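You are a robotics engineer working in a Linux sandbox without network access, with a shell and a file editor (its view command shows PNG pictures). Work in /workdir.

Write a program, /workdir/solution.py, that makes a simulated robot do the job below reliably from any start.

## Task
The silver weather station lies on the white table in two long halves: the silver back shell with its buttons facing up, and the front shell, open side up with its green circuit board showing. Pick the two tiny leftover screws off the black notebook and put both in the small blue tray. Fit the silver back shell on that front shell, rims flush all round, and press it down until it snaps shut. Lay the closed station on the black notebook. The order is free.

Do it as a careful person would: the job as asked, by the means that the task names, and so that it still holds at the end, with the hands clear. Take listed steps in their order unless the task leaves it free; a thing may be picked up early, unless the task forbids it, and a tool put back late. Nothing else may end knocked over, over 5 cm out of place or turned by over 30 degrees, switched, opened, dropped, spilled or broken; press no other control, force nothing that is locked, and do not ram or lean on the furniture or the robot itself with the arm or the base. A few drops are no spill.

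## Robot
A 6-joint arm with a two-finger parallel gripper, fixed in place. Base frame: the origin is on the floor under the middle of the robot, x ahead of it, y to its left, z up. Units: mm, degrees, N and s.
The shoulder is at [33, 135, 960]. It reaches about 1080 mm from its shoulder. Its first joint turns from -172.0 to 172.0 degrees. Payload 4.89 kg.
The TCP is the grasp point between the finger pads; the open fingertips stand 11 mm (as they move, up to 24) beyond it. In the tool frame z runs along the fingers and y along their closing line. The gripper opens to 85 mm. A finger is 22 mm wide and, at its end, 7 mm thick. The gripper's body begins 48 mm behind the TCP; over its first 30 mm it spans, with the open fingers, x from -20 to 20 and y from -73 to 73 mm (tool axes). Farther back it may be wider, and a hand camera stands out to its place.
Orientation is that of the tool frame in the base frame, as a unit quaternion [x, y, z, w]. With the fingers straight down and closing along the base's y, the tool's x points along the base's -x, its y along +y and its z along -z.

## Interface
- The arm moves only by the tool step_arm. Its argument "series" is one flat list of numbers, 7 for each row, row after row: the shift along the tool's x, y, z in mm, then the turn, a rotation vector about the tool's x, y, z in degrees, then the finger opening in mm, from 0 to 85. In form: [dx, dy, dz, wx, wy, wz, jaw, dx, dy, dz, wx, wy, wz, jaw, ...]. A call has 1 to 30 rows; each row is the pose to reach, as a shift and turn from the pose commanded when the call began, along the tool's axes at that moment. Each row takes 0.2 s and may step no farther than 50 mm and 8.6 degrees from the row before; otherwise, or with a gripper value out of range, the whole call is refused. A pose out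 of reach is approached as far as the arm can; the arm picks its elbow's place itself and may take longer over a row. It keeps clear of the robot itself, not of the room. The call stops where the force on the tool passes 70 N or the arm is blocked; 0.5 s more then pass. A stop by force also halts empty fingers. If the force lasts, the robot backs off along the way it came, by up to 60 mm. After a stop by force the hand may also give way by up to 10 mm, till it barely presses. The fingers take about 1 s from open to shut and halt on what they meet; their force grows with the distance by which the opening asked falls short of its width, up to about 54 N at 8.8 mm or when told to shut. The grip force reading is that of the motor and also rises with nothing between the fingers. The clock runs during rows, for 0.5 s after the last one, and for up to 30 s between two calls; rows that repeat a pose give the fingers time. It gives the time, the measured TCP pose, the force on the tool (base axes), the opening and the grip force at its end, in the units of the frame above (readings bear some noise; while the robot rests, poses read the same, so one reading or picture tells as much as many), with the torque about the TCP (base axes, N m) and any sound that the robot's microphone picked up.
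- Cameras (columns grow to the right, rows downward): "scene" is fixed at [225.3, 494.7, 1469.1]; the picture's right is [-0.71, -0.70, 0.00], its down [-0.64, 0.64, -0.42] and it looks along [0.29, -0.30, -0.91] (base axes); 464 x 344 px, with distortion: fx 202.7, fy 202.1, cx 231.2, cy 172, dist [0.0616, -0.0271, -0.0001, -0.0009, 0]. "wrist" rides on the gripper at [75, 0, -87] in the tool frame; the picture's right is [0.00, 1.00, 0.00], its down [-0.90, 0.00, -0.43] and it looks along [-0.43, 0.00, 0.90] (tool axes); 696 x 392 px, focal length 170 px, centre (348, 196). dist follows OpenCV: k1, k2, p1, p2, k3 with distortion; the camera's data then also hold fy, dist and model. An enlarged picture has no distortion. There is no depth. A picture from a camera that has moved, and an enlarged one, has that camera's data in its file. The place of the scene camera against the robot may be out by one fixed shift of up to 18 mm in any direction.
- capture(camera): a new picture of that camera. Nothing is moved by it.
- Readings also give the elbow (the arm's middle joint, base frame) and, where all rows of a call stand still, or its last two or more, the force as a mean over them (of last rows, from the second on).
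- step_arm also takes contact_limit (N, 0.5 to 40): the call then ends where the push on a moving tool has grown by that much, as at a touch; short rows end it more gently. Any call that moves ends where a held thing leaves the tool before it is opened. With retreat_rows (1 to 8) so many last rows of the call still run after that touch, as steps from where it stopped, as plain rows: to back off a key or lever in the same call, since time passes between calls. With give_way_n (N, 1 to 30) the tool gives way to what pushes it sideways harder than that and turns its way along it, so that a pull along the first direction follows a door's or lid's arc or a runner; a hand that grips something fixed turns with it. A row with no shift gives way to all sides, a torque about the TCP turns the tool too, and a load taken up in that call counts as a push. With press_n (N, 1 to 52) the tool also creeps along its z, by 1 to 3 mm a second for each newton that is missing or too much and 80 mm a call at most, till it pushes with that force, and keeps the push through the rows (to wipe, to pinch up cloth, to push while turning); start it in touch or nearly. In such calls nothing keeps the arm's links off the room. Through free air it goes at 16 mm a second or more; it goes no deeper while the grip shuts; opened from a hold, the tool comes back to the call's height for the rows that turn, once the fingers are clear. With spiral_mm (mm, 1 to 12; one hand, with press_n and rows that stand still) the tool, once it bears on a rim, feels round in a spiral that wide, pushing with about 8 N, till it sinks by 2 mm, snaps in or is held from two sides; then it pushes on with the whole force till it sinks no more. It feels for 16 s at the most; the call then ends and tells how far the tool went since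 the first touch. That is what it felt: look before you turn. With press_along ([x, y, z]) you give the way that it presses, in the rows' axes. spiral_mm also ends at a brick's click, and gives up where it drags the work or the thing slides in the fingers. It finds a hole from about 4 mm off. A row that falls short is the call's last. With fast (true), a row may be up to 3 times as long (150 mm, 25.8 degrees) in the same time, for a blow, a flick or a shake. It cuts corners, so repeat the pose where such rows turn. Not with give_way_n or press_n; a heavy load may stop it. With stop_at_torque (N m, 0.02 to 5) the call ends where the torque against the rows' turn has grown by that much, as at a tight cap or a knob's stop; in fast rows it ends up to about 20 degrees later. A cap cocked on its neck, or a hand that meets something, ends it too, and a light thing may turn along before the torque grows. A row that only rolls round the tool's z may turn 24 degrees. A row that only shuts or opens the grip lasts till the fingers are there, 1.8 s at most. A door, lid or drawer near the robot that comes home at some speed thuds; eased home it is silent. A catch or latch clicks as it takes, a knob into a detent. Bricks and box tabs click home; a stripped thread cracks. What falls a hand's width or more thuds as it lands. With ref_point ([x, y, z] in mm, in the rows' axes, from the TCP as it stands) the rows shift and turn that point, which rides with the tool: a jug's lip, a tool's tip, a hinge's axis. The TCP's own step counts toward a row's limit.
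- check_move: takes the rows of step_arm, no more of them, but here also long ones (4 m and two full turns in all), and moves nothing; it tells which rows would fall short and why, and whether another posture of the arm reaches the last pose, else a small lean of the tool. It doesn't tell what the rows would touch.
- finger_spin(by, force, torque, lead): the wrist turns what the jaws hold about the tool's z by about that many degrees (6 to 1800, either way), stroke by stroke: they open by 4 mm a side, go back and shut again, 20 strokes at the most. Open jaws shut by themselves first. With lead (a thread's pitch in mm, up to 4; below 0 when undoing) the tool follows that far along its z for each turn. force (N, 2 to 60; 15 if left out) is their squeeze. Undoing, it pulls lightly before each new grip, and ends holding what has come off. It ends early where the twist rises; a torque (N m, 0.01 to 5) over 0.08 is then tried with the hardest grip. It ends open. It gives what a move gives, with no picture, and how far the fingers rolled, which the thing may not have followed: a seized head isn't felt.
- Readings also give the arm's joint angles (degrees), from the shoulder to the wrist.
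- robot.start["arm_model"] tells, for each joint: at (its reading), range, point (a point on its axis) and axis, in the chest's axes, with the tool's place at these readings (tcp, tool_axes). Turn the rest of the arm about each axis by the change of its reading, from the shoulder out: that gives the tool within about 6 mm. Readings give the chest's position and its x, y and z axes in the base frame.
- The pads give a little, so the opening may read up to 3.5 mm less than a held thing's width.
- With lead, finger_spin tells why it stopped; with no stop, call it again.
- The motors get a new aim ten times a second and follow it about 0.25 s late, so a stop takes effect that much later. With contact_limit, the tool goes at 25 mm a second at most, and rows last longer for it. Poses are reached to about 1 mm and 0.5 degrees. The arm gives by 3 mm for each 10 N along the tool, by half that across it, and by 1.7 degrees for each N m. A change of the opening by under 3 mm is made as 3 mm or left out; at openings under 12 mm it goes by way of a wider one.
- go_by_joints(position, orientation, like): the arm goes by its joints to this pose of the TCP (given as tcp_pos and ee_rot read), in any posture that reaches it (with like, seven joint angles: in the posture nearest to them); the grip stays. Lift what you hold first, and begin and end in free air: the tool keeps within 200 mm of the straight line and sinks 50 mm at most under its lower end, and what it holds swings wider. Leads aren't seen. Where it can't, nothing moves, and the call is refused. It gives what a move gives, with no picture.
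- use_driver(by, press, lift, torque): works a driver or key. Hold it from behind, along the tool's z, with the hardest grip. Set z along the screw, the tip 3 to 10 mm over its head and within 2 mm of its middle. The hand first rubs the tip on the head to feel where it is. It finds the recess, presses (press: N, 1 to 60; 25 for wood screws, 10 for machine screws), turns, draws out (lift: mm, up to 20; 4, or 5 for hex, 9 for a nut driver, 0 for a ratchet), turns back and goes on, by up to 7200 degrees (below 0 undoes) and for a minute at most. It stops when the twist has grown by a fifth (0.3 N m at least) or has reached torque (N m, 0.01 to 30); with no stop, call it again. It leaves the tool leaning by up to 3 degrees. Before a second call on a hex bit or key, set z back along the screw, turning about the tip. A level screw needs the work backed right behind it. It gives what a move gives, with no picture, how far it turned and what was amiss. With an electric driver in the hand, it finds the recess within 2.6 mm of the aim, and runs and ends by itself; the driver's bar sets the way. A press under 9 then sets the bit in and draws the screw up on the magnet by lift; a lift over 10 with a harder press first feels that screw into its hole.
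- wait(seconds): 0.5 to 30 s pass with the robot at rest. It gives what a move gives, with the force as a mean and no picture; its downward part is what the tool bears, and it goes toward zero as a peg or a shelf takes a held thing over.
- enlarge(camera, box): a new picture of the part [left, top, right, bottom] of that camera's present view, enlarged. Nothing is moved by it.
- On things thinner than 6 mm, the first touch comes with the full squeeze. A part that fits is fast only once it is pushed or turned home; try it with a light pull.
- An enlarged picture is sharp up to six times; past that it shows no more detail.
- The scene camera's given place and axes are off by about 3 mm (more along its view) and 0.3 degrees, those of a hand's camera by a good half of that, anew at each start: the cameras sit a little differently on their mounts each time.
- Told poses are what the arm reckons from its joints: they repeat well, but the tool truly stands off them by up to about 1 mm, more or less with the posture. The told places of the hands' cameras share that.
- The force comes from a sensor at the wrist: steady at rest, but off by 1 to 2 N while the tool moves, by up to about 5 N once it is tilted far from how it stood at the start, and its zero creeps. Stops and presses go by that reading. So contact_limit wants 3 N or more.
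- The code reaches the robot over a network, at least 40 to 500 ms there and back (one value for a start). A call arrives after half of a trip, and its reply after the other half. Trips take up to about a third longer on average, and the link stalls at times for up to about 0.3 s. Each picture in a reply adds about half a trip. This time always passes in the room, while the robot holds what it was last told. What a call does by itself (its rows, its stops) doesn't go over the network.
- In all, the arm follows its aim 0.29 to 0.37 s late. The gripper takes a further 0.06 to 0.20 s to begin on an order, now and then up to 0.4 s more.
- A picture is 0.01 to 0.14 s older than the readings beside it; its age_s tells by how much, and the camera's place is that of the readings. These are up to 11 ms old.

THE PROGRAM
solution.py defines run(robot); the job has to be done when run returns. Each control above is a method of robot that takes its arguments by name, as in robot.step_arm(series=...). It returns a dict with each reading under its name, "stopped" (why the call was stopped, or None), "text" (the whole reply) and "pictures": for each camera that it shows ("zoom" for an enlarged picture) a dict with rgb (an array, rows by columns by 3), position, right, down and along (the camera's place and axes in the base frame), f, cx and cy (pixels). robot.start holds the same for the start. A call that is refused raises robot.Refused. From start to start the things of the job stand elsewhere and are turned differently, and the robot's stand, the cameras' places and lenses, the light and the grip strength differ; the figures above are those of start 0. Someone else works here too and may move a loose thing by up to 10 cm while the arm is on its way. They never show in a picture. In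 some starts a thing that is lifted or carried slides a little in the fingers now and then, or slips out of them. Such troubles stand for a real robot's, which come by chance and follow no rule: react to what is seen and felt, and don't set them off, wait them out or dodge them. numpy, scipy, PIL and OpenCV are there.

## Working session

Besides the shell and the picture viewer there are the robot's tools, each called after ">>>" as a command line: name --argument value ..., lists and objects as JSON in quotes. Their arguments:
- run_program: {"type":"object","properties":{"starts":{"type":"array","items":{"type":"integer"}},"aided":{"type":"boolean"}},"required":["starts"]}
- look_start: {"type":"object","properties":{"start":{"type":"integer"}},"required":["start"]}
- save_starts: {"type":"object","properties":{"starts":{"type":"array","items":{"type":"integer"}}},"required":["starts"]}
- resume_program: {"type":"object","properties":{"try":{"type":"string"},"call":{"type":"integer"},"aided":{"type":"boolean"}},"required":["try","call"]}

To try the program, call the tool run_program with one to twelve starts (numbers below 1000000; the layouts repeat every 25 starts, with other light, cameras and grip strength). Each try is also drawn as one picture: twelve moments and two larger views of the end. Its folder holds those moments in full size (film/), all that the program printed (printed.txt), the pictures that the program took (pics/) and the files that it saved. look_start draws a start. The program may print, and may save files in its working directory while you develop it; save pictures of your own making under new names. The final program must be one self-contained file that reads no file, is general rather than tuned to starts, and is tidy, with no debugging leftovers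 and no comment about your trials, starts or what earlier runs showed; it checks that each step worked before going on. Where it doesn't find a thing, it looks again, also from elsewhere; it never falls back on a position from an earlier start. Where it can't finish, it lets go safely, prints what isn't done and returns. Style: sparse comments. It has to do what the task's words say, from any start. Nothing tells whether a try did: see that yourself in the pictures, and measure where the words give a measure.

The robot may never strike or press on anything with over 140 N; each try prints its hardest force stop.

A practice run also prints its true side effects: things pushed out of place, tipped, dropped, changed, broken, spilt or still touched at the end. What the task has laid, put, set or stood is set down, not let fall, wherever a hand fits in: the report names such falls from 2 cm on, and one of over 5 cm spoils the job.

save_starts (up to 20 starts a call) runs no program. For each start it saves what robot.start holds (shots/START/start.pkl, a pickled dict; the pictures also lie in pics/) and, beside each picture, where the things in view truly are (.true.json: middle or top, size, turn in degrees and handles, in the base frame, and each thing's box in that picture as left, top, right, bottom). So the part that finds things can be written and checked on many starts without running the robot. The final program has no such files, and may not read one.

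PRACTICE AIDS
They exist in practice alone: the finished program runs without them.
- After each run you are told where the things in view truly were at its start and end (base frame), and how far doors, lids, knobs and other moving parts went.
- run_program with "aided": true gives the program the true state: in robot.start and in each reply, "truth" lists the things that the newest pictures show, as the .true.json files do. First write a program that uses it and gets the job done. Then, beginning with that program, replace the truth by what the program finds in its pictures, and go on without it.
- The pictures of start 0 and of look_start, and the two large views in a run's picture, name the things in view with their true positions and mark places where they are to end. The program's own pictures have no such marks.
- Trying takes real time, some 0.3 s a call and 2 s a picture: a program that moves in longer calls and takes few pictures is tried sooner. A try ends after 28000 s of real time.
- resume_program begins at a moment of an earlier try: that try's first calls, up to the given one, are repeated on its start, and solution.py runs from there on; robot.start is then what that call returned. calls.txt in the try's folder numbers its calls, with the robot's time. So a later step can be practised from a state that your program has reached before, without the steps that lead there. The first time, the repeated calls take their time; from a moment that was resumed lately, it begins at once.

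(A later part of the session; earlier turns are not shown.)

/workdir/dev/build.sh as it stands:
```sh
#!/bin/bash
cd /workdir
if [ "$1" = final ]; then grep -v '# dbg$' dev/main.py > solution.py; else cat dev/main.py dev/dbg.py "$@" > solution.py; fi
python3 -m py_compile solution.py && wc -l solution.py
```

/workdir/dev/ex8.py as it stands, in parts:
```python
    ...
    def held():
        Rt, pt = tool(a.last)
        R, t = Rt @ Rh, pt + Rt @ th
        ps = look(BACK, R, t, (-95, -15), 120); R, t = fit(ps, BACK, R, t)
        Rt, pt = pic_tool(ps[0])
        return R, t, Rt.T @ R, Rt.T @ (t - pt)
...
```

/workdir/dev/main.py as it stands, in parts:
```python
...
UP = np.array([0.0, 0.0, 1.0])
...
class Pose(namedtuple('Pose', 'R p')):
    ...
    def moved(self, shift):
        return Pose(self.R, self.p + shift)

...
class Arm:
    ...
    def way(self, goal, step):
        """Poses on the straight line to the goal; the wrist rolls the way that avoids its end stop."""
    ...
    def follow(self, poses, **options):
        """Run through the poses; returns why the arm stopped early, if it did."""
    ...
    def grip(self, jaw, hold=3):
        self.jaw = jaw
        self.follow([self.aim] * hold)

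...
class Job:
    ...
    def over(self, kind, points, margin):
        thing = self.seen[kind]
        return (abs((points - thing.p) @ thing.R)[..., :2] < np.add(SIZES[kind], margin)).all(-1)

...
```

```bash
cd /workdir && sed -n 660,1000p dev/main.py
```

```text
                self.carry(self.home.at_height(high))
                raise Trouble('the front shell is not where it was')
            self.seen['front'] = self.front = Pose(level(front.yaw), np.r_[front.p[:2], self.front.p[2]])
            self.carry(self.front.at_height(high), hold=0)
            self.carry(self.front.moved((SEATED + 9) * UP), step=6, hold=2)
            for gap in (6, 3.5):
                back = self.in_hand()
                self.misfit(back)  # dbg
                arm.move(self.front.moved((SEATED + gap) * UP) @ back.inverse() @ arm.aim, step=2, hold=2)
            arm.touch(8, force=5, step=0.7)
            beside, over = self.misfit(self.in_hand())
            if arm.snapped or (beside < 1.4 and over < SEATED + 1.5):
                return
        raise Trouble('the rims did not engage')

    def fit_back(self):
        if self.front is None:
            front = self.locate('front')
            self.front = Pose(level(front.yaw), front.p)
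        back = self.locate('back')
        if self.home is None:
            self.home = Pose(level(back.yaw), back.p)
        self.grasp(back, 0)
        self.seat()
        self.arm.grip(OPEN)
        self.held = None

    def press_shut(self, back):
        """Press on the back shell's middle with the shut fingers; returns its pose afterwards."""
        arm = self.arm
        arm.grip(0)
        arm.move(Pose(down(back.yaw + 180), back.p + (TIP + 6) * UP), step=15)
        if not arm.touch(16):
            raise Trouble('the fingers did not meet the shell')
        arm.press((30, 38, 45, 52))
        return self.locate('back')

    def close_station(self):
        arm = self.arm
        if not arm.snapped:
            self.fit_back()
        back = self.locate('back')
        beside, before = self.misfit(back)
        if not arm.snapped and (beside > 2.5 or before > SEATED + 1.5):
            raise Trouble('the back shell does not sit flush')
        back = self.press_shut(back)
        if self.misfit(back)[1] > (SHUT + 1.3 if arm.snapped else min(SHUT + 0.4, before - 0.8)):
            raise Trouble('the station did not snap shut')
        arm.snapped, self.shut_height = True, back.p[2]

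    # ------------------------------------------------------------ screws

    def close_views(self, kind):
        """Yields the pose of the notebook or the tray, each time with the camera over it from another side."""
        thing = self.find(kind)
        square = wrap(thing.yaw + 90 - bearing(thing.p), 180) if kind == 'notebook' else 0
        for swing in (square, square - 30):
            self.arm.view(thing.p, 200, swing=swing)
            thing = self.seen[kind] = spot(self.arm.capture(), kind, thing.p, 130) or thing
            yield thing

    def screws_in_tray(self):
        for tray in self.close_views('tray'):
            places = tray_contents(self.arm.zoom(tray.p, 90), tray)
            if len(places) >= min(self.placed, 2):
                break
        return places

    def over(self, kind, points, margin):
        thing = self.seen[kind]
        return (abs((points - thing.p) @ thing.R)[..., :2] < np.add(SIZES[kind], margin)).all(-1)

    def screws_in(self, pic, z):
        """The screws that a picture shows: shiny ones on the notebook, dark ones on the bare table."""
        book = self.seen['notebook']
        for screw in find_screws(pic, z):
            place = slide_to(pic, screw.p, TABLE + COVER + AXIS)
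            others = [kind for kind in SIZES if kind in self.seen]
            if on_spiral(book, place):
                continue
            glint, lightness = shine(pic, screw)
            if self.over('notebook', place, -2):
                others.remove('notebook')
                likely = glint > 0.17 or lightness > 0.25
            else:
                place = slide_to(pic, screw.p, TABLE + AXIS)
                likely = lightness < 0.05
            hidden = any(self.over(kind, point, 0)
                         for kind in others for point in (place, slide_to(pic, place, self.seen[kind].p[2])))
            if likely and not hidden:
                yield Pose(screw.R, place)

    def survey(self, centre):
        """What may be screws round a point that is in view, from six sharp enlargements."""
        tiles = [centre + level(self.arm.aim.yaw) @ (x, y, 0) for x in (-52, 0, 52) for y in (-50, 50)]
        found = []
        for tile in tiles:
            found += [screw for screw in self.screws_in(self.arm.zoom(tile, 58), centre[2])
                      if all(apart(screw.p, other.p) > 4 for other in found)]
        return found

    def laid(self):
        return all(kind in self.seen for kind in ('back', 'notebook')) and self.over('notebook', self.seen['back'].p, 40)

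    def on_notebook(self, views):
        for book in islice(self.close_views('notebook'), 0 if self.laid() else views):
            yield from (screw for screw in self.survey(book.at(z=AXIS)) if screw.p[2] > book.p[2])

    def strays(self):
        """Yields what may be screws on the table beside the way to the tray, nearest to the last one handled first."""
        way = np.linspace(self.seen['notebook'].p, self.seen['tray'].p, 8)
        centre = np.r_[(way[0] if self.handled is None else self.handled)[:2], TABLE + AXIS]
        places = [centre + level(bearing(centre)) @ (150 * i, 190 * j, 0) for i in range(-3, 4) for j in range(-3, 4)]
        for place in sorted(places, key=lambda p: apart(p, centre)):
            if min(apart(place, p) for p in way) < 200 and 560 < np.hypot(*place[:2]) < 1050:
                log('stray search', place.round())  # dbg
                self.arm.view(place, 200)
                yield from sorted(self.survey(place), key=lambda screw: apart(screw.p, centre))

    def plan_pinch(self, screw, clutter, bias):
        """The best reachable pose with the fingertips on the ground on both sides of a screw, or None."""
        on_table = screw.p[2] < TABLE + COVER
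        free = bearing(screw.p) + 180
        rim = np.array([(x, y, 0) for x in np.linspace(-13, 13, 7) for y in np.linspace(-16, 16, 9)])
        for twist, shift, lean in PINCHES:
            yaw = free + wrap(screw.yaw + twist - free, 180)
            R = down(yaw, lean)
            if lean:    # only the pads' low corner comes down far enough, so it goes to the head
                tips = screw.at(3.4, 0, -AXIS) + level(yaw) @ (bias, 0, 0) - R @ (11, -self.skew, 0)
            else:
                tips = screw.at(0, 0, -AXIS) + R @ (shift, self.skew, 0)
            covered = (abs((clutter - tips) @ level(yaw))[:, :2] < (12, 15)).all(1).any()
            walled = any(self.over(kind, tips + rim @ level(yaw).T, 0).any() for kind in SIZES if kind in self.seen)
            pinch = Pose(R, tips - R @ (0, 0, TIP))
            if not (on_table and (covered or walled)) and self.arm.reaches(pinch, spare=6):
                log('   pinch', twist, shift, lean)  # dbg
                return pinch
        return None

    def hover(self, screw, bias=0.0):
        """Look at a screw from just above; returns its pose and that for the pinch, or None."""
        pinch = self.plan_pinch(screw, np.empty((0, 3)), bias)
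        for _ in range(4):
            if not pinch:
                return None
            self.arm.travel(pinch.moved(33 * UP), jaw=50)
            pic = self.arm.zoom(screw.p, 58)
            near = [other for other in self.screws_in(pic, screw.p[2]) if apart(other.p, screw.p) < 40]
            if not near:
                return None
            screw = min(near, key=lambda other: apart(other.p, screw.p))
            log('   screw', screw)  # dbg
            last, pinch = pinch, self.plan_pinch(screw, dark_spots(pic, screw.p), bias)
            if pinch and apart(pinch.p, last.p) < 5 and abs(wrap(pinch.yaw - last.yaw)) < 12:
                break
        return pinch and (screw, pinch)

    def pick_screw(self, screw):
        """Tells whether it is held. The fingers first close loosely, which squares the screw up between them."""
        arm = self.arm
        for bias in (1.5, 0, 3, -1, 2, 0.7):
            sighting = self.hover(screw, bias)
            if not sighting:
                return False
            screw, pinch = sighting
            self.handled = screw.p
            arm.grip(14, hold=2)
            if arm.follow(arm.way(pinch.moved(3 * UP), 5) + [pinch.moved(3 * UP)] * 2, contact_limit=8):
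                return False
            if not arm.touch(8, force=3) or abs(arm.pose.p[2] - pinch.p[2]) > 2.5:
                return False
            arm.follow(arm.way(arm.aim.moved(-5 * UP), 2.5))    # bearing down, the tips cannot ride up the screw
            arm.grip(5.5)
            arm.grip(0, hold=4)
            arm.follow(arm.way(pinch.moved(7 * UP), 3))
            if arm.holding:
                return True
            log('MISS')  # dbg
        return False

    def fingertips_at(self, place):
        """A pose with the fingertips on the table's plane there, leaning as little as the reach allows."""
        for lean in range(0, 50, 10):
            R = down(bearing(place) + 180, lean)
            pose = Pose(R, np.r_[place[:2], TABLE] - R @ (0, 0, TIP) + 11 * np.sin(np.radians(lean)) * UP)
            if self.arm.reaches(pose.moved(LOW * UP)) and self.arm.reaches(pose):
                break
        return pose

    def tray_below(self, around):
        """The tray's pose as seen past the shut fingers, or None; a roll of the hand shows what they hide."""
        arm, start = self.arm, self.arm.aim
        tray = spot(arm.capture(), 'tray', around, 130)
        if not tray:
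            arm.move(Pose(start.R @ turn((0, 0, 80)), start.p), hold=2)
            tray = spot(arm.capture(), 'tray', around, 130)
            arm.move(start)
        return tray

    def deliver_screw(self, taken):
        """Carry the held screw low, round the station, and set it on a free part of the tray's floor."""
        arm, tray = self.arm, self.seen['tray']
        used = [place - tray.p for place in taken]
        offset = max((tray.R[:, 0] * x for x in (-12, 12)), key=lambda o: min((apart(o, u) for u in used), default=0))
        for _ in range(3):
            floor = self.fingertips_at(tray.p + offset)
            arm.rise(TABLE + LOW + TIP, step=8)
            for corner in detour(self.seen['back'], arm.aim.p, floor.p) if 'back' in self.seen else ():
                arm.move(Pose(arm.aim.R, corner).at_height(arm.aim.p[2]), step=18, hold=0)
            arm.move(floor.moved(LOW * UP), step=18, hold=2)
            last, tray = tray, self.tray_below(tray.p)
            if not tray:
                break
            if apart(tray.p, last.p) < 20:
                arm.touch(LOW + 3, force=3, step=1.5)
                if not arm.holding:
                    raise Trouble('the screw slipped')
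                if arm.pose.p[2] < floor.p[2] + 13:
                    arm.move(arm.aim.moved(1.5 * UP), hold=0)
                    arm.grip(14)
                    arm.rise(CLEAR, step=12)
                    return
            self.seen['tray'] = tray
        raise Trouble('the tray is not where it was')

    def clear_screws(self):
        for _ in range(5):
            taken = self.screws_in_tray()
            places = self.on_notebook(1) if len(taken) >= 2 else chain(self.on_notebook(2), self.strays())
            if not any(map(self.pick_screw, places)):
                if len(taken) >= 2 or (taken and self.placed >= 2):
                    return
                break
            try:
                self.deliver_screw(taken)
            finally:
                self.handled = self.arm.pose.p
            self.placed += 1
        raise Trouble('a screw is not in the tray')

    # ------------------------------------------------------------ laying the station

    def lay_station(self):
        arm = self.arm
        if any(map(self.hover, self.on_notebook(1))):
            raise Trouble('a screw still lies on the notebook')
        book, top = self.seen['notebook'], self.locate('back')
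        goal = Pose(level(top.yaw + wrap(book.yaw - top.yaw, 180)), book.p)
        height = TABLE + COVER + RIM + SHUT
        self.grasp(top, 11)
        arm.move(arm.aim.moved(max(height + 14 - top.p[2], 14) * UP), step=6)
        self.in_hand()
        self.carry(goal.at_height(height + 14), hold=2)
        if not notebook_under(arm.capture(), goal):
            self.carry(self.seen['front'].at_height(height + 14))
            self.in_hand()
            raise Trouble('the notebook is not where it was')
        self.in_hand()
        for _ in range(4):
            self.carry(goal.at_height(height + 6), step=5)
            arm.touch(16, force=5)
            if self.in_hand().tilt < 1.5:
                break
        arm.grip(OPEN)
        self.held = None
        top = self.locate('back')
        if apart(top.p, book.p) > 25 or top.tilt > 2 or abs(top.p[2] - height) > 6:
            raise Trouble('the station does not lie flat on the notebook')
        if not arm.snapped or top.p[2] > self.shut_height + COVER + 0.8:
            arm.snapped = False
            if self.press_shut(top).p[2] > self.shut_height + COVER + 0.8 and not arm.snapped:
                raise Trouble('the station has sprung open')


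def attempt(job, step, tries):
    for _ in range(tries):
        try:
            log('STEP', step.__name__)  # dbg
            step()
            return True
        except (Trouble, job.arm.robot.Refused) as why:
            print(f'{step.__name__}: {why}')
            job.let_go()
    return False


def run(robot):
    job = Job(robot)
    closed = attempt(job, job.close_station, 5)
    cleared = attempt(job, job.clear_screws, 4)
    laid = closed and attempt(job, job.lay_station, 4)
    cleared = cleared or attempt(job, job.clear_screws, 2)      # the station may have hidden a screw
    job.let_go()
    for done, what in ((closed, 'closing the station'), (cleared, 'putting both screws in the tray'),
                       (laid, 'laying the station on the notebook')):
        if not done:
            print('Not done:', what)
```

```bash
cd /workdir && cp dev/main.py dev/main_v3.py && python3 - <<'E'
s=open('dev/main.py').read()
old="""            arm.follow(arm.way(arm.aim.moved(-5 * UP), 2.5))    # bearing down, the tips cannot ride up the screw
            arm.grip(5.5)
            arm.grip(0, hold=4)
"""
new="""            arm.grip(9.5)
            arm.follow(arm.way(arm.aim.moved(-5 * UP), 2.5))    # bearing down, the tips cannot ride up the screw
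            arm.grip(0, hold=4)
"""
assert old in s
s=s.replace(old,new)
old='''"""Tells whether it is held. The fingers first close loosely, which squares the screw up between them."""'''
new='''"""Pinch a screw off the ground; tells whether it is held."""'''
assert old in s
s=s.replace(old,new)
old="""        return all(kind in self.seen for kind in ('back', 'notebook')) and self.over('notebook', self.seen['back'].p, 40)
"""
new="""        return {'back', 'notebook'} <= self.seen.keys() and self.over('notebook', self.seen['back'].p, 40)
"""
assert old in s
s=s.replace(old,new)
open('dev/main.py','w').write(s)
E
cat dev/z5.py; echo ------; cat dev/z1.py; echo ------; cat dev/z4.py; echo -----; cat dev/sum.sh dev/dbg.py
```

```text
def run(robot):
    """Repeated pinches of a screw on the notebook, in several ways."""
    rng = np.random.default_rng(int(robot.start['tcp_pos'][0]))
    job = Job(robot); arm = job.arm
    global PINCHES
    PINCHES = PINCHES[:1]
    variants = {'75_p5_0': (7.5, 'p5', 0), '95_p5_0': (9.5, 'p5', 0), 'p5_0': ('p5', 0), 'p5_55_re': ('p5', 5.5, 0, 're')}
    names = list(variants)
    screw = None; pending = None; home = None
    def st(): return '(z%.1f F%.0f o%.1f g%.0f)' % (arm.pose.p[2], arm.reading['contact_force'][2], arm.opening, arm.reading['finger_force'])
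    for n, v in enumerate(np.concatenate([rng.permutation(names) for _ in range(14)])):
        v = str(v)
        if n % 14 == 0: screw = pending = home = None
        try:
            sighting = screw and job.hover(screw)
            if pending: log('ARRIVED', pending, sighting and round(apart(sighting[0].p, screw.p), 1))
            if not sighting or sighting[0].p[2] < TABLE + COVER:
                sighting = next(filter(None, map(job.hover, job.on_notebook(2))), None)
            if not sighting:
                log('TRIAL none left'); break
            screw, pinch = sighting
            home = screw.p if home is None else home
            arm.grip(14, hold=2)
            arm.follow(arm.way(pinch.moved(3 * UP), 5) + [pinch.moved(3 * UP)] * 2, contact_limit=8)
            arm.touch(8, force=3)
            s = st()
            for j in variants[v]:
                if j == 're':
                    if arm.reading['finger_force'] < 15:
                        arm.grip(7.5); s += st(); arm.follow(arm.way(pinch.moved(-4.5 * UP), 2.5)); arm.grip(0, hold=4); s += st()
                elif isinstance(j, str):
                    arm.follow(arm.way(arm.aim.moved(-float(j[1:]) * UP), 2.5))
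                else:
                    arm.grip(j, hold=3 if j > 3 else 4); s += st()
            arm.follow(arm.way(pinch.moved(7 * UP), 3)); s += st()
            if arm.holding:
                for k in range(2):
                    to = home + np.r_[rng.uniform(-1, 1, 2) * (30 if k < 1 else 12), 0]
                    goal = Pose(down(bearing(to) + 180 + rng.uniform(-60, 60)), np.r_[to[:2], pinch.p[2] + (12 if k < 1 else 7)])
                    if arm.follow(arm.way(goal, 18) + [goal] * 3): break
            ok = arm.holding
            log('TRIAL', v, s, st(), 'held %.1f' % (arm.opening + 10 if ok else 0))
            pending = v + (' ok' if ok else ' miss')
            if ok:
                if arm.opening < 2.5:
                    arm.move(Pose(down(arm.aim.yaw, 40), arm.aim.p))
                    screw = Pose(screw.R, np.r_[arm.aim.at(z=TIP)[:2], screw.p[2]])
                else:
                    screw = Pose(level(screw.yaw + arm.aim.yaw - pinch.yaw), np.r_[arm.aim.p[:2], screw.p[2]])
                arm.touch(14, force=3, step=1.5)
                arm.move(arm.aim.moved(1.0 * UP), hold=0)
            arm.grip(14)
            arm.rise(pinch.p[2] + 33)
        except (Trouble, robot.Refused) as why:
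            log('TRIAL trouble', why); job.let_go(); screw = None; pending = None
    job.let_go()
------

def run(robot):
    """Stale knowledge: as if the front shell, the back shell, the tray and the notebook had been moved."""
    rng = np.random.default_rng(int(robot.start['tcp_pos'][0]))
    job = Job(robot)
    def shift():
        return level(rng.uniform(0, 360)) @ (rng.uniform(30, 100), 0, 0)
    once = set()
    def first(k):
        new = k not in once; once.add(k); return new
    locate, seat, deliver, grasp = job.locate, job.seat, job.deliver_screw, job.grasp
    def my_locate(kind):
        if kind == 'back' and first('back') and 'back' in job.seen:
            d = shift(); log('FAKE back', d.round()); job.seen['back'] = job.seen['back'].moved(d)
        if kind == 'back' and job.placed >= 2 and first('book'):
            d = shift(); log('FAKE book', d.round())
            b = job.seen['notebook']; b.p[:] += d
        return locate(kind)
    def my_seat():
        if first('front'):
            d = shift(); log('FAKE front', d.round()); job.front = job.seen['front'] = job.front.moved(d)
        return seat()
    def my_deliver(taken):
        d = shift(); log('FAKE tray', d.round()); job.seen['tray'] = job.seen['tray'].moved(d)
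        return deliver([p + d for p in taken])
    job.locate, job.seat, job.deliver_screw = my_locate, my_seat, my_deliver
    for step, n in ((job.close_station, 5), (job.clear_screws, 4), (job.lay_station, 4)):
        print(step.__name__, attempt(job, step, n))
    job.let_go()
------

def run(robot):
    """Slips: the fingers let go of the back shell, a screw and the station at some moment of each carry."""
    rng = np.random.default_rng(int(robot.start['tcp_pos'][0] * 10))
    plan = {'close_station': [int(rng.integers(1, 5))], 'clear_screws': [int(rng.integers(2, 4))], 'lay_station': [int(rng.integers(1, 3))]}
    state = {'step': None, 'n': 0}

    class Slippery:
        start, Refused = robot.start, robot.Refused
        def __getattr__(self, k): return getattr(robot, k)
        def step_arm(self, series, **options):
            arm = job.arm
            rows = np.reshape(series, (-1, 7))
            todo = plan[state['step']]
            if todo and arm.holding and not options and np.abs(rows[:, :3]).max() > 4 and rows[0, 6] == arm.jaw:
                state['n'] += 1
                if state['n'] > todo[0]:
                    todo.pop(); state['n'] = 0
                    k = int(rng.integers(0, len(rows))) + 1
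                    rows = rows[:k].tolist()
                    wide = min(85, arm.opening + 12)
                    rows += [rows[-1][:6] + [wide]] * 2
                    rows += [[rows[-1][0], rows[-1][1], rows[-1][2], *rows[-1][3:6], wide]]
                    reply = robot.step_arm(series=[v for r in rows[:30] for v in r])
                    log('SLIP', state['step'], reply['tcp_pos'], reply.get('heard'))
                    reply = robot.step_arm(series=[0, 0, 0, 0, 0, 0, arm.jaw] * 3)
                    reply['stopped'] = 'a held thing left the tool'
                    return reply
            return robot.step_arm(series=series, **options)

    job = Job(Slippery())
    def go(step, n):
        state.update(step=step.__name__, n=0)
        done = attempt(job, step, n); print(step.__name__, done); return done
    closed = go(job.close_station, 5)
    cleared = go(job.clear_screws, 4)
    laid = closed and go(job.lay_station, 4)
    cleared = cleared or go(job.clear_screws, 2)
    job.let_go()
-----
#!/bin/bash
cd /workdir
for d in runs/$1*; do echo "== $d $(grep -c STEP $d/log.txt) steps, seatings $(grep -c "contact_limit': 5" $d/log.txt), $(grep -h snap $d/log.txt | grep -o "press_n': [0-9]*"), islands $(grep islands $d/log.txt | tail -1 | cut -c11-)"; grep -hE 'MISS|left the tool|70 N|blocked|SHORT|thud|stray' $d/log.txt | cut -c1-130; cat $d/printed.txt | cut -c1-160 | tail -8; done


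_LOG = []
def log(*a):
    def f(x):
        if isinstance(x, Pose):
            return '%s ypr%s' % (x.p.round(2), Rotation.from_matrix(x.R).as_euler('ZYX', degrees=True).round(2))
        return str(x)
    with open('log.txt', 'a') as fh:
        fh.write(' '.join(f(x) for x in a) + '\n')
```

```bash
cd /workdir && dev/build.sh dev/z1.py
```

```text
995 solution.py
```

>>> run_program --starts '[2,7,13,21]' --aided true

```text
start 2: the program ran to its end; ended at 427 s after 282 calls; force stops 0; side effects: none; picture: runs/039_start2/film.png
truly, at the start (base frame, mm): screw tray middle [828.0, 404.0, 769.0], turned 48.0 degrees; silver weather station middle [530.0, 530.0, 767.0], turned -45.0 degrees; notebook middle [714.0, 318.0, 766.0], turned 45.0 degrees; silver station back shell middle [318.0, 743.0, 770.0], turned -45.0 degrees; silver station battery cover middle [268.0, 793.0, 779.0], turned -45.0 degrees
truly, at the end (base frame, mm): screw tray middle [826.0, 404.0, 769.0], turned 49.0 degrees; silver weather station middle [716.0, 318.0, 780.0], turned -44.0 degrees; notebook middle [717.0, 318.0, 766.0], turned 46.0 degrees; silver station back shell middle [716.0, 318.0, 794.0], turned -44.0 degrees; silver station unit button middle [753.0, 291.0, 802.0], slid to -0.0 (shut 0.0, open 1.0); silver station hour button middle [744.0, 282.0, 802.0], slid to -0.0 (shut 0.0, open 1.0); silver station channel button middle [761.0, 299.0, 802.0], slid to -0.0 (shut 0.0, open 1.0); silver station alarm button middle [736.0, 273.0, 802.0], slid to -0.0 (shut 0.0, open 1.0); silver station battery cover middle [665.0, 367.0, 804.0], turned -44.0 degrees; stand cord middle [830.0, 536.0, 765.0]; charger second slot spring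 middle [930.0, 509.0, 783.0], slid to -0.0 (shut 0.0, open 2.0); charger start button middle [996.0, 451.0, 788.0], slid to -0.0 (shut 0.0, open 1.0); charger first slot spring middle [948.0, 530.0, 783.0], slid to -0.0 (shut 0.0, open 2.0); battery charger middle [979.0, 484.0, 773.0], turned -41.0 degrees; stand adapter plug middle [1155.0, 231.0, 890.0], turned -135.0 degrees; sponge middle [1096.0, 537.0, 776.0]
truly, parts that move: silver station alarm button slides from 0 (shut) to 1 (open) mm: -0 at the start, -0 to -0 on the way, -0 at the end; silver station hour button slides from 0 (shut) to 1 (open) mm: -0 at the start, -0 to -0 on the way, -0 at the end; silver station talk button slides from 0 (shut) to 1 (open) mm: -0 at the start, -0 to -0 on the way, -0 at the end; tester button slides from 0 (shut) to 1 (open) mm: -0 at the start, -0 to -0 on the way, -0 at the end; silver station channel button slides from 0 (shut) to 1 (open) mm: -0 at the start, -0 to -0 on the way, -0 at the end; silver station unit button slides from 0 (shut) to 1 (open) mm: -0 at the start, -0 to -0 on the way, -0 at the end; charger start button slides from 0 (shut) to 1 (open) mm: -0 at the start, -0 to -0 on the way, -0 at the end; clamp lamp button slides from 0 (shut) to 2 (open) mm: -0 at the start, -0 to -0 on the way, -0 at the end
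close_station: the front shell is not where it was
close_station True
clear_screws True
lay_station: the notebook is not where it was
lay_station True

start 7: the program ran to its end; ended at 375 s after 356 calls; force stops 0; side effects: none; picture: runs/039_start7/film.png
truly, at the start (base frame, mm): screw tray middle [709.0, 570.0, 768.0], turned -118.0 degrees; silver weather station middle [530.0, 530.0, 767.0], turned -45.0 degrees; notebook middle [714.0, 318.0, 766.0], turned 45.0 degrees; silver station back shell middle [318.0, 743.0, 770.0], turned -45.0 degrees
truly, at the end (base frame, mm): screw tray middle [709.0, 570.0, 768.0], turned -118.0 degrees; silver weather station middle [713.0, 317.0, 780.0], turned -45.0 degrees; notebook middle [714.0, 318.0, 766.0], turned 45.0 degrees; silver station back shell middle [713.0, 317.0, 794.0], turned -45.0 degrees; silver station unit button middle [749.0, 290.0, 802.0], slid to -0.0 (shut 0.0, open 1.0); silver station hour button middle [741.0, 281.0, 802.0], slid to -0.0 (shut 0.0, open 1.0); silver station channel button middle [758.0, 298.0, 802.0], slid to -0.0 (shut 0.0, open 1.0); silver station alarm button middle [732.0, 273.0, 802.0], slid to -0.0 (shut 0.0, open 1.0); silver station battery cover middle [662.0, 368.0, 804.0], turned -45.0 degrees; stand cord middle [829.0, 536.0, 765.0]; charger second slot spring middle [930.0, 509.0, 783.0], slid to -0.0 (shut 0.0, open 2.0); charger start button middle [996.0, 451.0, 788.0], slid to -0.0 (shut 0.0, open 1.0); charger first slot spring middle [948.0, 530.0, 783.0], slid to -0.0 (shut 0.0, open 2.0); battery charger middle [979.0, 484.0, 773.0], turned -41.0 degrees
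truly, parts that move: silver station alarm button slides from 0 (shut) to 1 (open) mm: -0 at the start, -0 to -0 on the way, -0 at the end; silver station hour button slides from 0 (shut) to 1 (open) mm: -0 at the start, -0 to -0 on the way, -0 at the end; silver station talk button slides from 0 (shut) to 1 (open) mm: -0 at the start, -0 to -0 on the way, -0 at the end; tester button slides from 0 (shut) to 1 (open) mm: -0 at the start, -0 to -0 on the way, -0 at the end; battery tester slot spring slides from 0 (shut) to 2 (open) mm: -0 at the start, -0 to -0 on the way, -0 at the end; silver station channel button slides from 0 (shut) to 1 (open) mm: -0 at the start, -0 to -0 on the way, -0 at the end; silver station unit button slides from 0 (shut) to 1 (open) mm: -0 at the start, -0 to -0 on the way, -0 at the end; charger start button slides from 0 (shut) to 1 (open) mm: -0 at the start, -0 to -0 on the way, -0 at the end
close_station: the front shell is not where it was
close_station True
clear_screws: stopped in row 4: the held thing left the tool; the commanded pose is now the measured one
clear_screws True
lay_station: the notebook is not where it was
lay_station True

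start 13: the program ran to its end; ended at 468 s after 267 calls; force stops 0; side effects: none; picture: runs/039_start13/film.png
truly, at the start (base frame, mm): screw tray middle [478.0, 685.0, 768.0], turned -38.0 degrees; silver weather station middle [495.0, 495.0, 767.0], turned -45.0 degrees; notebook middle [679.0, 283.0, 766.0], turned 45.0 degrees; stand cord middle [794.0, 501.0, 765.0]; silver station alarm button middle [302.0, 663.0, 778.0], slid to -0.0 (shut 0.0, open 1.0); silver station hour button middle [310.0, 671.0, 778.0], slid to -0.0 (shut 0.0, open 1.0); silver station unit button middle [319.0, 680.0, 778.0], slid to -0.0 (shut 0.0, open 1.0); silver station channel button middle [327.0, 688.0, 777.0], slid to -0.0 (shut 0.0, open 1.0)
truly, at the end (base frame, mm): screw tray middle [478.0, 685.0, 768.0], turned -38.0 degrees; silver weather station middle [679.0, 280.0, 780.0], turned -45.0 degrees; notebook middle [680.0, 283.0, 766.0], turned 45.0 degrees; silver station back shell middle [679.0, 280.0, 794.0], turned -45.0 degrees; silver station unit button middle [715.0, 252.0, 802.0], slid to -0.0 (shut 0.0, open 1.0); silver station hour button middle [707.0, 244.0, 802.0], slid to -0.0 (shut 0.0, open 1.0); silver station channel button middle [724.0, 261.0, 802.0], slid to -0.0 (shut 0.0, open 1.0); silver station alarm button middle [698.0, 235.0, 802.0], slid to -0.0 (shut 0.0, open 1.0); silver station battery cover middle [629.0, 331.0, 804.0], turned -45.0 degrees; stand cord middle [794.0, 501.0, 765.0]; charger second slot spring middle [894.0, 474.0, 783.0], slid to -0.0 (shut 0.0, open 2.0); charger start button middle [960.0, 417.0, 788.0], slid to -0.0 (shut 0.0, open 1.0); charger first slot spring middle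 [912.0, 495.0, 783.0], slid to -0.0 (shut 0.0, open 2.0); battery charger middle [944.0, 449.0, 773.0], turned -41.0 degrees; stand adapter plug middle [1119.0, 196.0, 890.0], turned -135.0 degrees
truly, parts that move: silver station alarm button slides from 0 (shut) to 1 (open) mm: -0 at the start, -0 to -0 on the way, -0 at the end; silver station hour button slides from 0 (shut) to 1 (open) mm: -0 at the start, -0 to -0 on the way, -0 at the end; silver station unit button slides from 0 (shut) to 1 (open) mm: -0 at the start, -0 to -0 on the way, -0 at the end; silver station channel button slides from 0 (shut) to 1 (open) mm: -0 at the start, -0 to -0 on the way, -0 at the end; silver station talk button slides from 0 (shut) to 1 (open) mm: -0 at the start, -0 to -0 on the way, -0 at the end; tester button slides from 0 (shut) to 1 (open) mm: -0 at the start, -0 to -0 on the way, -0 at the end; sensor channel switch slides from 0 (shut) to 16 (open) mm: 0 at the start, 0 to 0 on the way, 0 at the end; charger start button slides from 0 (shut) to 1 (open) mm: -0 at the start, -0 to -0 on the way, -0 at the end
close_station: the front shell is not where it was
close_station True
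clear_screws True
lay_station: the notebook is not where it was
lay_station True

start 21: the program ran to its end; ended at 326 s after 278 calls; force stops 0; side effects: none; picture: runs/039_start21/film.png
truly, at the start (base frame, mm): screw tray middle [658.0, 577.0, 768.0], turned 171.0 degrees; silver weather station middle [530.0, 530.0, 767.0], turned -45.0 degrees; notebook middle [714.0, 318.0, 766.0], turned 45.0 degrees
truly, at the end (base frame, mm): screw tray middle [658.0, 577.0, 768.0], turned 171.0 degrees; silver weather station middle [723.0, 315.0, 780.0], turned -45.0 degrees; notebook middle [719.0, 317.0, 766.0], turned 45.0 degrees; silver station back shell middle [723.0, 315.0, 794.0], turned -45.0 degrees; silver station hour button middle [751.0, 279.0, 802.0], slid to -0.0 (shut 0.0, open 1.0); silver station unit button middle [759.0, 287.0, 802.0], slid to -0.0 (shut 0.0, open 1.0); silver station alarm button middle [742.0, 270.0, 802.0], slid to -0.0 (shut 0.0, open 1.0); silver station channel button middle [768.0, 296.0, 802.0], slid to -0.0 (shut 0.0, open 1.0); silver station battery cover middle [673.0, 365.0, 804.0], turned -45.0 degrees; stand cord middle [829.0, 536.0, 765.0]; charger second slot spring middle [930.0, 509.0, 783.0], slid to -0.0 (shut 0.0, open 2.0); charger start button middle [996.0, 451.0, 788.0], slid to -0.0 (shut 0.0, open 1.0); charger first slot spring middle [948.0, 530.0, 783.0], slid to -0.0 (shut 0.0, open 2.0); battery charger middle [979.0, 484.0, 773.0], turned -41.0 degrees; stand adapter plug middle [1155.0, 231.0, 890.0], turned -135.0 degrees; sponge middle [1096.0, 537.0, 776.0]
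truly, parts that move: silver station alarm button slides from 0 (shut) to 1 (open) mm: -0 at the start, -0 to -0 on the way, -0 at the end; silver station hour button slides from 0 (shut) to 1 (open) mm: -0 at the start, -0 to -0 on the way, -0 at the end; silver station talk button slides from 0 (shut) to 1 (open) mm: -0 at the start, -0 to -0 on the way, -0 at the end; tester button slides from 0 (shut) to 1 (open) mm: -0 at the start, -0 to -0 on the way, -0 at the end; silver station unit button slides from 0 (shut) to 1 (open) mm: -0 at the start, -0 to -0 on the way, -0 at the end; silver station channel button slides from 0 (shut) to 1 (open) mm: -0 at the start, -0 to -0 on the way, -0 at the end; charger start button slides from 0 (shut) to 1 (open) mm: -0 at the start, -0 to -0 on the way, -0 at the end; charger second slot spring slides from 0 (shut) to 2 (open) mm: -0 at the start, -0 to -0 on the way, -0 at the end
close_station: the front shell is not where it was
close_station True
clear_screws True
lay_station: the notebook is not where it was
lay_station True
```

```bash
cd /workdir && dev/sum.sh 039; grep -h FAKE runs/039*/log.txt | head -30
```

```text
== runs/039_start13 5 steps, seatings 2, press_n': 30, islands  [(10, -11, 2), (13, 16, 3)]
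close_station: the front shell is not where it was
close_station True
clear_screws True
lay_station: the notebook is not where it was
lay_station True
== runs/039_start2 5 steps, seatings 2, press_n': 45, islands  [(20, 19, -4), (18, -5, -2)]
close_station: the front shell is not where it was
close_station True
clear_screws True
lay_station: the notebook is not where it was
lay_station True
== runs/039_start21 5 steps, seatings 2, press_n': 30, islands  [(10, 12, 1), (12, -16, 1)]
     > 205.9 [671.5, 315.4, 803.0] [0.2, -0.1, -0.2] 0.0 35.4 {} stopped in row 4: the held thing left the tool; the commanded pos
MISS
close_station: the front shell is not where it was
close_station True
clear_screws True
lay_station: the notebook is not where it was
lay_station True
== runs/039_start7 6 steps, seatings 2, press_n': 30, islands  [(14, 12, -4), (8, -25, 5)]
     > 165.2 [702.9, 561.7, 810.4] [-0.2, -0.1, 0.1] 0.0 43.0 {} stopped in row 4: the held thing left the tool; the commanded pos
stray search [705. 560. 762.]
stray search [587. 467. 762.]
stray search [823. 412. 762.]
stray search [587. 709. 762.]
close_station: the front shell is not where it was
close_station True
clear_screws: stopped in row 4: the held thing left the tool; the commanded pose is now the measured one
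clear_screws True
lay_station: the notebook is not where it was
lay_station True
FAKE front [36. 43.  0.]
FAKE tray [ 25. -57.   0.]
FAKE tray [-35.   0.   0.]
FAKE book [-13. -95.   0.]
FAKE back [ 87. -40.   0.]
FAKE front [-8. 44.  0.]
FAKE tray [-32.  -6.   0.]
FAKE tray [-44. -84.   0.]
FAKE book [-84.  35.   0.]
FAKE back [-27. -63.   0.]
FAKE front [ 38. -53.   0.]
FAKE tray [-0. 35.  0.]
FAKE tray [ 64. -55.   0.]
FAKE book [  9. -61.   0.]
FAKE back [-8. 90.  0.]
FAKE front [ 3. 52.  0.]
FAKE tray [ 21. -24.   0.]
FAKE tray [46. 68.  0.]
FAKE tray [-46.  51.   0.]
FAKE book [ 48. -67.   0.]
```

View /workdir/runs/039_start7/film.png

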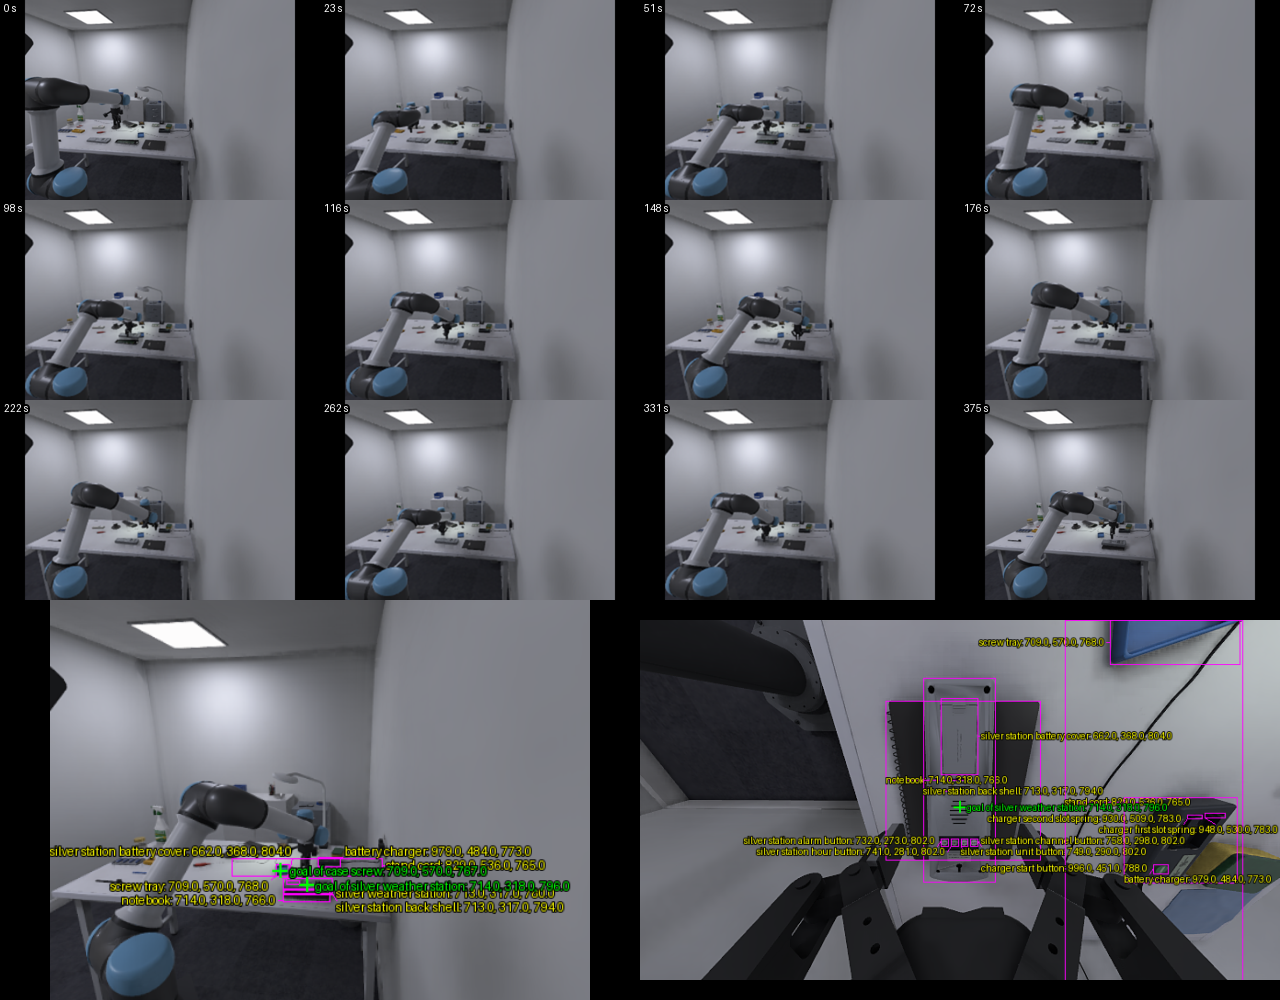

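```bash
cd /workdir && grep -n -vE '^     >|spot|blob|fit ' runs/039_start7/log.txt | cut -c1-170 | sed -n 15,80p; grep -n -B8 -A12 'left the tool' runs/039_start7/log.txt | cut -c1-170
```

```text
90:   islands []
91:find notebook
121:   pinch 0 0 0
126:   screw [756.66 311.86 774.5 ] ypr[-120.25    0.      0.  ]
127:   pinch 0 0 0
135:FAKE tray [ 21. -24.   0.]
141:STEP clear_screws
142:find tray
147:   islands []
148:find notebook
174:   pinch 0 0 0
179:   screw [665.31 319.32 774.5 ] ypr[-120.21    0.      0.  ]
180:   pinch 0 0 0
188:FAKE tray [46. 68.  0.]
198:find tray
203:   islands [(9, -25, 5)]
204:find notebook
237:stray search [705. 560. 762.]
242:stray search [587. 467. 762.]
251:stray search [823. 412. 762.]
253:stray search [587. 709. 762.]
259:   pinch 0 0 0
264:   screw [558.26 703.21 761.5 ] ypr[-140.12    0.      0.  ]
265:   pinch 0 0 0
273:FAKE tray [-46.  51.   0.]
283:find tray
288:   islands [(14, 12, -4), (8, -25, 5)]
289:find notebook
311:STEP lay_station
312:find notebook
336:FAKE book [ 48. -67.   0.]
345:   held [ -8.38   1.42 -11.42] ypr[ 1.7909e+02 -4.0000e-02  1.7971e+02]
347:   under [4.75 4.03 4.68 3.94 4.81 4.24]
350:   held [-11.81   1.52 -10.43] ypr[1.7974e+02 6.0000e-02 1.7985e+02]
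354:STEP lay_station
355:find notebook
388:   held [ -7.96   1.35 -11.38] ypr[-179.85   -0.36 -179.72]
390:   under [3.94 4.15 3.88 4.01 5.05 5.11]
392:   held [ -8.04   1.49 -11.08] ypr[-179.88   -0.26 -179.72]
396:   held [ -7.77   1.77 -11.47] ypr[-179.9    -0.34 -179.83]
131-     > 154.0 [756.1, 313.4, 798.2] [-0.5, 0.2, 0.1] 10.1 0.0 {}   
132-     > 155.1 [756.2, 313.4, 798.1] [-2.9, -0.8, 10.0] 10.1 0.1 {}   
133-     > 157.2 [756.6, 313.6, 798.1] [-1.3, 0.0, 10.2] 3.1 49.0 {}   
134-     > 158.6 [756.2, 313.1, 804.1] [-0.7, 0.3, -0.7] 3.1 48.8 {}   
135-FAKE tray [ 21. -24.   0.]
136-     > 159.7 [756.0, 313.0, 810.3] [-0.2, 0.3, -0.4] 3.1 48.6 {}   
137-     > 163.3 [726.1, 538.4, 809.7] [0.0, -0.1, 0.1] 3.1 49.0 {}   
138-   spot tray [0.9, 0.8, 0.71, 0.73] [706.71 571.36 770.  ] ypr[62.  0.  0.]
139:     > 165.2 [702.9, 561.7, 810.4] [-0.2, -0.1, 0.1] 0.0 43.0 {} stopped in row 4: the held thing left the tool; the commanded pose is now the measured one  
140-     > 166.5 [703.2, 561.6, 855.1] [-0.1, -0.1, -0.8] 0.0 43.4 {}   
141-STEP clear_screws
142-find tray
143-     > 168.4 [677.2, 547.2, 952.1] [0.7, 0.0, -0.8] 85.3 0.0 {}   
144-   spot tray [0.93, 0.77, 0.73, 0.64] [708.98 571.16 770.  ] ypr[62.  0.  0.]
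145-     > 171.1 [724.7, 583.1, 884.9] [-0.5, -0.2, 0.2] 85.3 0.0 {}   
146-   spot tray [0.91, 0.74, 0.71, 0.63] [709.45 572.04 770.  ] ypr[62.  0.  0.]
147-   islands []
148-find notebook
149-     > 174.8 [679.5, 303.1, 954.7] [0.5, 0.7, -0.3] 85.3 0.1 {}   
150-   spot notebook [0.94, 0.65, 0.59, 0.54] [712.94 317.92 773.  ] ypr[135.   0.   0.]
151-     > 178.4 [741.3, 346.1, 882.8] [-0.3, -0.2, 0.3] 85.3 0.1 {}   
```

```bash
cd /workdir && dev/build.sh dev/z4.py
```

```text
1005 solution.py
```

>>> run_program --starts '[105,9,14,18]' --aided true

```text
start 105: the program ran to its end; ended at 373 s after 282 calls; force stops 0; side effects: none; picture: runs/040_start105/film.png
truly, at the start (base frame, mm): screw tray middle [602.0, 756.0, 768.0], turned -10.0 degrees; silver weather station middle [566.0, 566.0, 767.0], turned -45.0 degrees; notebook middle [750.0, 354.0, 766.0], turned 45.0 degrees
truly, at the end (base frame, mm): screw tray middle [602.0, 756.0, 768.0], turned -10.0 degrees; silver weather station middle [755.0, 352.0, 780.0], turned -45.0 degrees; notebook middle [752.0, 352.0, 766.0], turned 45.0 degrees; silver station back shell middle [755.0, 352.0, 794.0], turned -45.0 degrees; silver station hour button middle [783.0, 316.0, 802.0], slid to -0.0 (shut 0.0, open 1.0); silver station unit button middle [791.0, 324.0, 802.0], slid to -0.0 (shut 0.0, open 1.0); silver station alarm button middle [774.0, 307.0, 802.0], slid to -0.0 (shut 0.0, open 1.0); silver station channel button middle [800.0, 333.0, 802.0], slid to -0.0 (shut 0.0, open 1.0); silver station battery cover middle [705.0, 402.0, 804.0], turned -45.0 degrees; stand cord middle [865.0, 571.0, 765.0]; charger second slot spring middle [965.0, 545.0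, 783.0], slid to -0.0 (shut 0.0, open 2.0); charger start button middle [1031.0, 487.0, 788.0], slid to -0.0 (shut 0.0, open 1.0); charger first slot spring middle [983.0, 565.0, 783.0], slid to -0.0 (shut 0.0, open 2.0); battery charger middle [1015.0, 520.0, 773.0], turned -41.0 degrees; sponge middle [1131.0, 573.0, 776.0]; battery charger cord middle [1189.0, 396.0, 779.0]
truly, parts that move: silver station alarm button slides from 0 (shut) to 1 (open) mm: -0 at the start, -0 to -0 on the way, -0 at the end; silver station hour button slides from 0 (shut) to 1 (open) mm: -0 at the start, -0 to -0 on the way, -0 at the end; silver station talk button slides from 0 (shut) to 1 (open) mm: -0 at the start, -0 to -0 on the way, -0 at the end; tester button slides from 0 (shut) to 1 (open) mm: -0 at the start, -0 to -0 on the way, -0 at the end; silver station unit button slides from 0 (shut) to 1 (open) mm: -0 at the start, -0 to -0 on the way, -0 at the end; silver station channel button slides from 0 (shut) to 1 (open) mm: -0 at the start, -0 to -0 on the way, -0 at the end; charger second slot spring slides from 0 (shut) to 2 (open) mm: -0 at the start, -0 to -0 on the way, -0 at the end; charger first slot spring slides from 0 (shut) to 2 (open) mm: -0 at the start, -0 to -0 on the way, -0 at the end
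close_station: a held thing left the tool
close_station True
clear_screws: a held thing left the tool
clear_screws True
lay_station: a held thing left the tool
lay_station True

start 9: the program ran to its end; ended at 442 s after 575 calls; force stops 0; side effects: none; picture: runs/040_start9/film.png
truly, at the start (base frame, mm): screw tray middle [827.0, 656.0, 770.0], turned -70.0 degrees; silver weather station middle [565.0, 566.0, 767.0], turned -45.0 degrees; notebook middle [749.0, 354.0, 766.0], turned 45.0 degrees
truly, at the end (base frame, mm): screw tray middle [828.0, 657.0, 770.0], turned -70.0 degrees; silver weather station middle [749.0, 350.0, 780.0], turned -44.0 degrees; notebook middle [753.0, 354.0, 766.0], turned 46.0 degrees; silver station alarm button middle [769.0, 306.0, 802.0], slid to -0.0 (shut 0.0, open 1.0); silver station hour button middle [777.0, 314.0, 802.0], slid to -0.0 (shut 0.0, open 1.0); silver station back shell middle [749.0, 350.0, 794.0], turned -44.0 degrees; silver station unit button middle [786.0, 323.0, 802.0], slid to -0.0 (shut 0.0, open 1.0); silver station channel button middle [794.0, 332.0, 802.0], slid to -0.0 (shut 0.0, open 1.0); silver station battery cover middle [698.0, 399.0, 804.0], turned -44.0 degrees; stand cord middle [865.0, 572.0, 765.0]; battery charger middle [1014.0, 520.0, 773.0], turned -41.0 degrees; stand adapter plug middle [1190.0, 267.0, 890.0], turned -135.0 degrees
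truly, parts that move: silver station alarm button slides from 0 (shut) to 1 (open) mm: -0 at the start, -0 to -0 on the way, -0 at the end; silver station talk button slides from 0 (shut) to 1 (open) mm: -0 at the start, -0 to -0 on the way, -0 at the end; tester button slides from 0 (shut) to 1 (open) mm: -0 at the start, -0 to -0 on the way, -0 at the end; silver station unit button slides from 0 (shut) to 1 (open) mm: -0 at the start, -0 to -0 on the way, -0 at the end; silver station hour button slides from 0 (shut) to 1 (open) mm: -0 at the start, -0 to -0 on the way, -0 at the end; silver station channel button slides from 0 (shut) to 1 (open) mm: -0 at the start, -0 to -0 on the way, -0 at the end; charger start button slides from 0 (shut) to 1 (open) mm: -0 at the start, -0 to -0 on the way, -0 at the end; charger second slot spring slides from 0 (shut) to 2 (open) mm: -0 at the start, -0 to -0 on the way, -0 at the end
close_station: a held thing left the tool
close_station True
clear_screws: a held thing left the tool
clear_screws: a screw is not in the tray
clear_screws: a screw is not in the tray
clear_screws: a screw is not in the tray
clear_screws False
lay_station: a held thing left the tool
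lay_station True
clear_screws: a screw is not in the tray
clear_screws: a screw is not in the tray
clear_screws False

start 14: the program ran to its end; ended at 364 s after 287 calls; force stops 0; side effects: none; picture: runs/040_start14/film.png
truly, at the start (base frame, mm): screw tray middle [529.0, 721.0, 768.0], turned 134.0 degrees; silver weather station middle [530.0, 531.0, 767.0], turned -45.0 degrees; notebook middle [714.0, 318.0, 766.0], turned 45.0 degrees
truly, at the end (base frame, mm): screw tray middle [529.0, 721.0, 768.0], turned 134.0 degrees; notebook middle [715.0, 319.0, 766.0], turned 44.0 degrees; silver station back shell middle [717.0, 316.0, 794.0], turned -46.0 degrees; silver station hour button middle [745.0, 280.0, 802.0], slid to -0.0 (shut 0.0, open 1.0); silver station unit button middle [753.0, 288.0, 802.0], slid to -0.0 (shut 0.0, open 1.0); silver station alarm button middle [736.0, 272.0, 802.0], slid to -0.0 (shut 0.0, open 1.0); silver station channel button middle [762.0, 297.0, 802.0], slid to -0.0 (shut 0.0, open 1.0); silver station battery cover middle [668.0, 367.0, 804.0], turned -46.0 degrees; stand cord middle [829.0, 536.0, 765.0]; charger second slot spring middle [930.0, 510.0, 783.0], slid to -0.0 (shut 0.0, open 2.0); charger start button middle [996.0, 452.0, 788.0], slid to -0.0 (shut 0.0, open 1.0); charger first slot spring middle [947.0, 530.0, 783.0], slid to -0.0 (shut 0.0, open 2.0); battery charger middle [979.0, 485.0, 773.0], turned -41.0 degrees; stand adapter plug middle [1155.0, 232.0, 890.0], turned -135.0 degrees
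truly, parts that move: silver station alarm button slides from 0 (shut) to 1 (open) mm: -0 at the start, -0 to -0 on the way, -0 at the end; silver station hour button slides from 0 (shut) to 1 (open) mm: -0 at the start, -0 to -0 on the way, -0 at the end; silver station talk button slides from 0 (shut) to 1 (open) mm: -0 at the start, -0 to -0 on the way, -0 at the end; tester button slides from 0 (shut) to 1 (open) mm: -0 at the start, -0 to -0 on the way, -0 at the end; silver station unit button slides from 0 (shut) to 1 (open) mm: -0 at the start, -0 to -0 on the way, -0 at the end; silver station channel button slides from 0 (shut) to 1 (open) mm: -0 at the start, -0 to -0 on the way, -0 at the end; battery tester slot spring slides from 0 (shut) to 2 (open) mm: -0 at the start, -0 to -0 on the way, -0 at the end; charger first slot spring slides from 0 (shut) to 2 (open) mm: -0 at the start, -0 to -0 on the way, -0 at the end
close_station: a held thing left the tool
close_station True
clear_screws: a held thing left the tool
clear_screws True
lay_station: a held thing left the tool
lay_station True

start 18: the program ran to its end; ended at 461 s after 506 calls; force stops 0; side effects: none; picture: runs/040_start18/film.png
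truly, at the start (base frame, mm): screw tray middle [913.0, 588.0, 768.0], turned -164.0 degrees; silver weather station middle [601.0, 530.0, 767.0], turned -45.0 degrees; notebook middle [785.0, 318.0, 766.0], turned 45.0 degrees
truly, at the end (base frame, mm): screw tray middle [913.0, 588.0, 768.0], turned -163.0 degrees; silver weather station middle [794.0, 317.0, 780.0], turned -45.0 degrees; notebook middle [790.0, 318.0, 766.0], turned 45.0 degrees; silver station alarm button middle [813.0, 273.0, 802.0], slid to -0.0 (shut 0.0, open 1.0); silver station hour button middle [821.0, 281.0, 802.0], slid to -0.0 (shut 0.0, open 1.0); silver station unit button middle [830.0, 289.0, 802.0], slid to -0.0 (shut 0.0, open 1.0); silver station back shell middle [794.0, 317.0, 794.0], turned -45.0 degrees; silver station channel button middle [839.0, 298.0, 802.0], slid to -0.0 (shut 0.0, open 1.0); silver station battery cover middle [744.0, 368.0, 804.0], turned -45.0 degrees; stand cord middle [900.0, 536.0, 765.0]; battery charger middle [1050.0, 484.0, 773.0], turned -41.0 degrees; stand adapter plug middle [1225.0, 231.0, 890.0], turned -135.0 degrees
truly, parts that move: silver station alarm button slides from 0 (shut) to 1 (open) mm: -0 at the start, -0 to -0 on the way, -0 at the end; silver station hour button slides from 0 (shut) to 1 (open) mm: -0 at the start, -0 to -0 on the way, -0 at the end; silver station unit button slides from 0 (shut) to 1 (open) mm: -0 at the start, -0 to -0 on the way, -0 at the end; silver station talk button slides from 0 (shut) to 1 (open) mm: -0 at the start, -0 to -0 on the way, -0 at the end; tester button slides from 0 (shut) to 1 (open) mm: -0 at the start, -0 to -0 on the way, -0 at the end; silver station channel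 button slides from 0 (shut) to 1 (open) mm: -0 at the start, -0 to -0 on the way, -0 at the end; charger start button slides from 0 (shut) to 1 (open) mm: -0 at the start, -0 to -0 on the way, -0 at the end; grey station talk button slides from 0 (shut) to 1 (open) mm: -0 at the start, -0 to -0 on the way, -0 at the end
close_station True
clear_screws: a held thing left the tool
clear_screws: a screw is not in the tray
clear_screws: a screw is not in the tray
clear_screws: a screw is not in the tray
clear_screws False
lay_station: a held thing left the tool
lay_station True
clear_screws: a screw is not in the tray
clear_screws: a screw is not in the tray
clear_screws False
```

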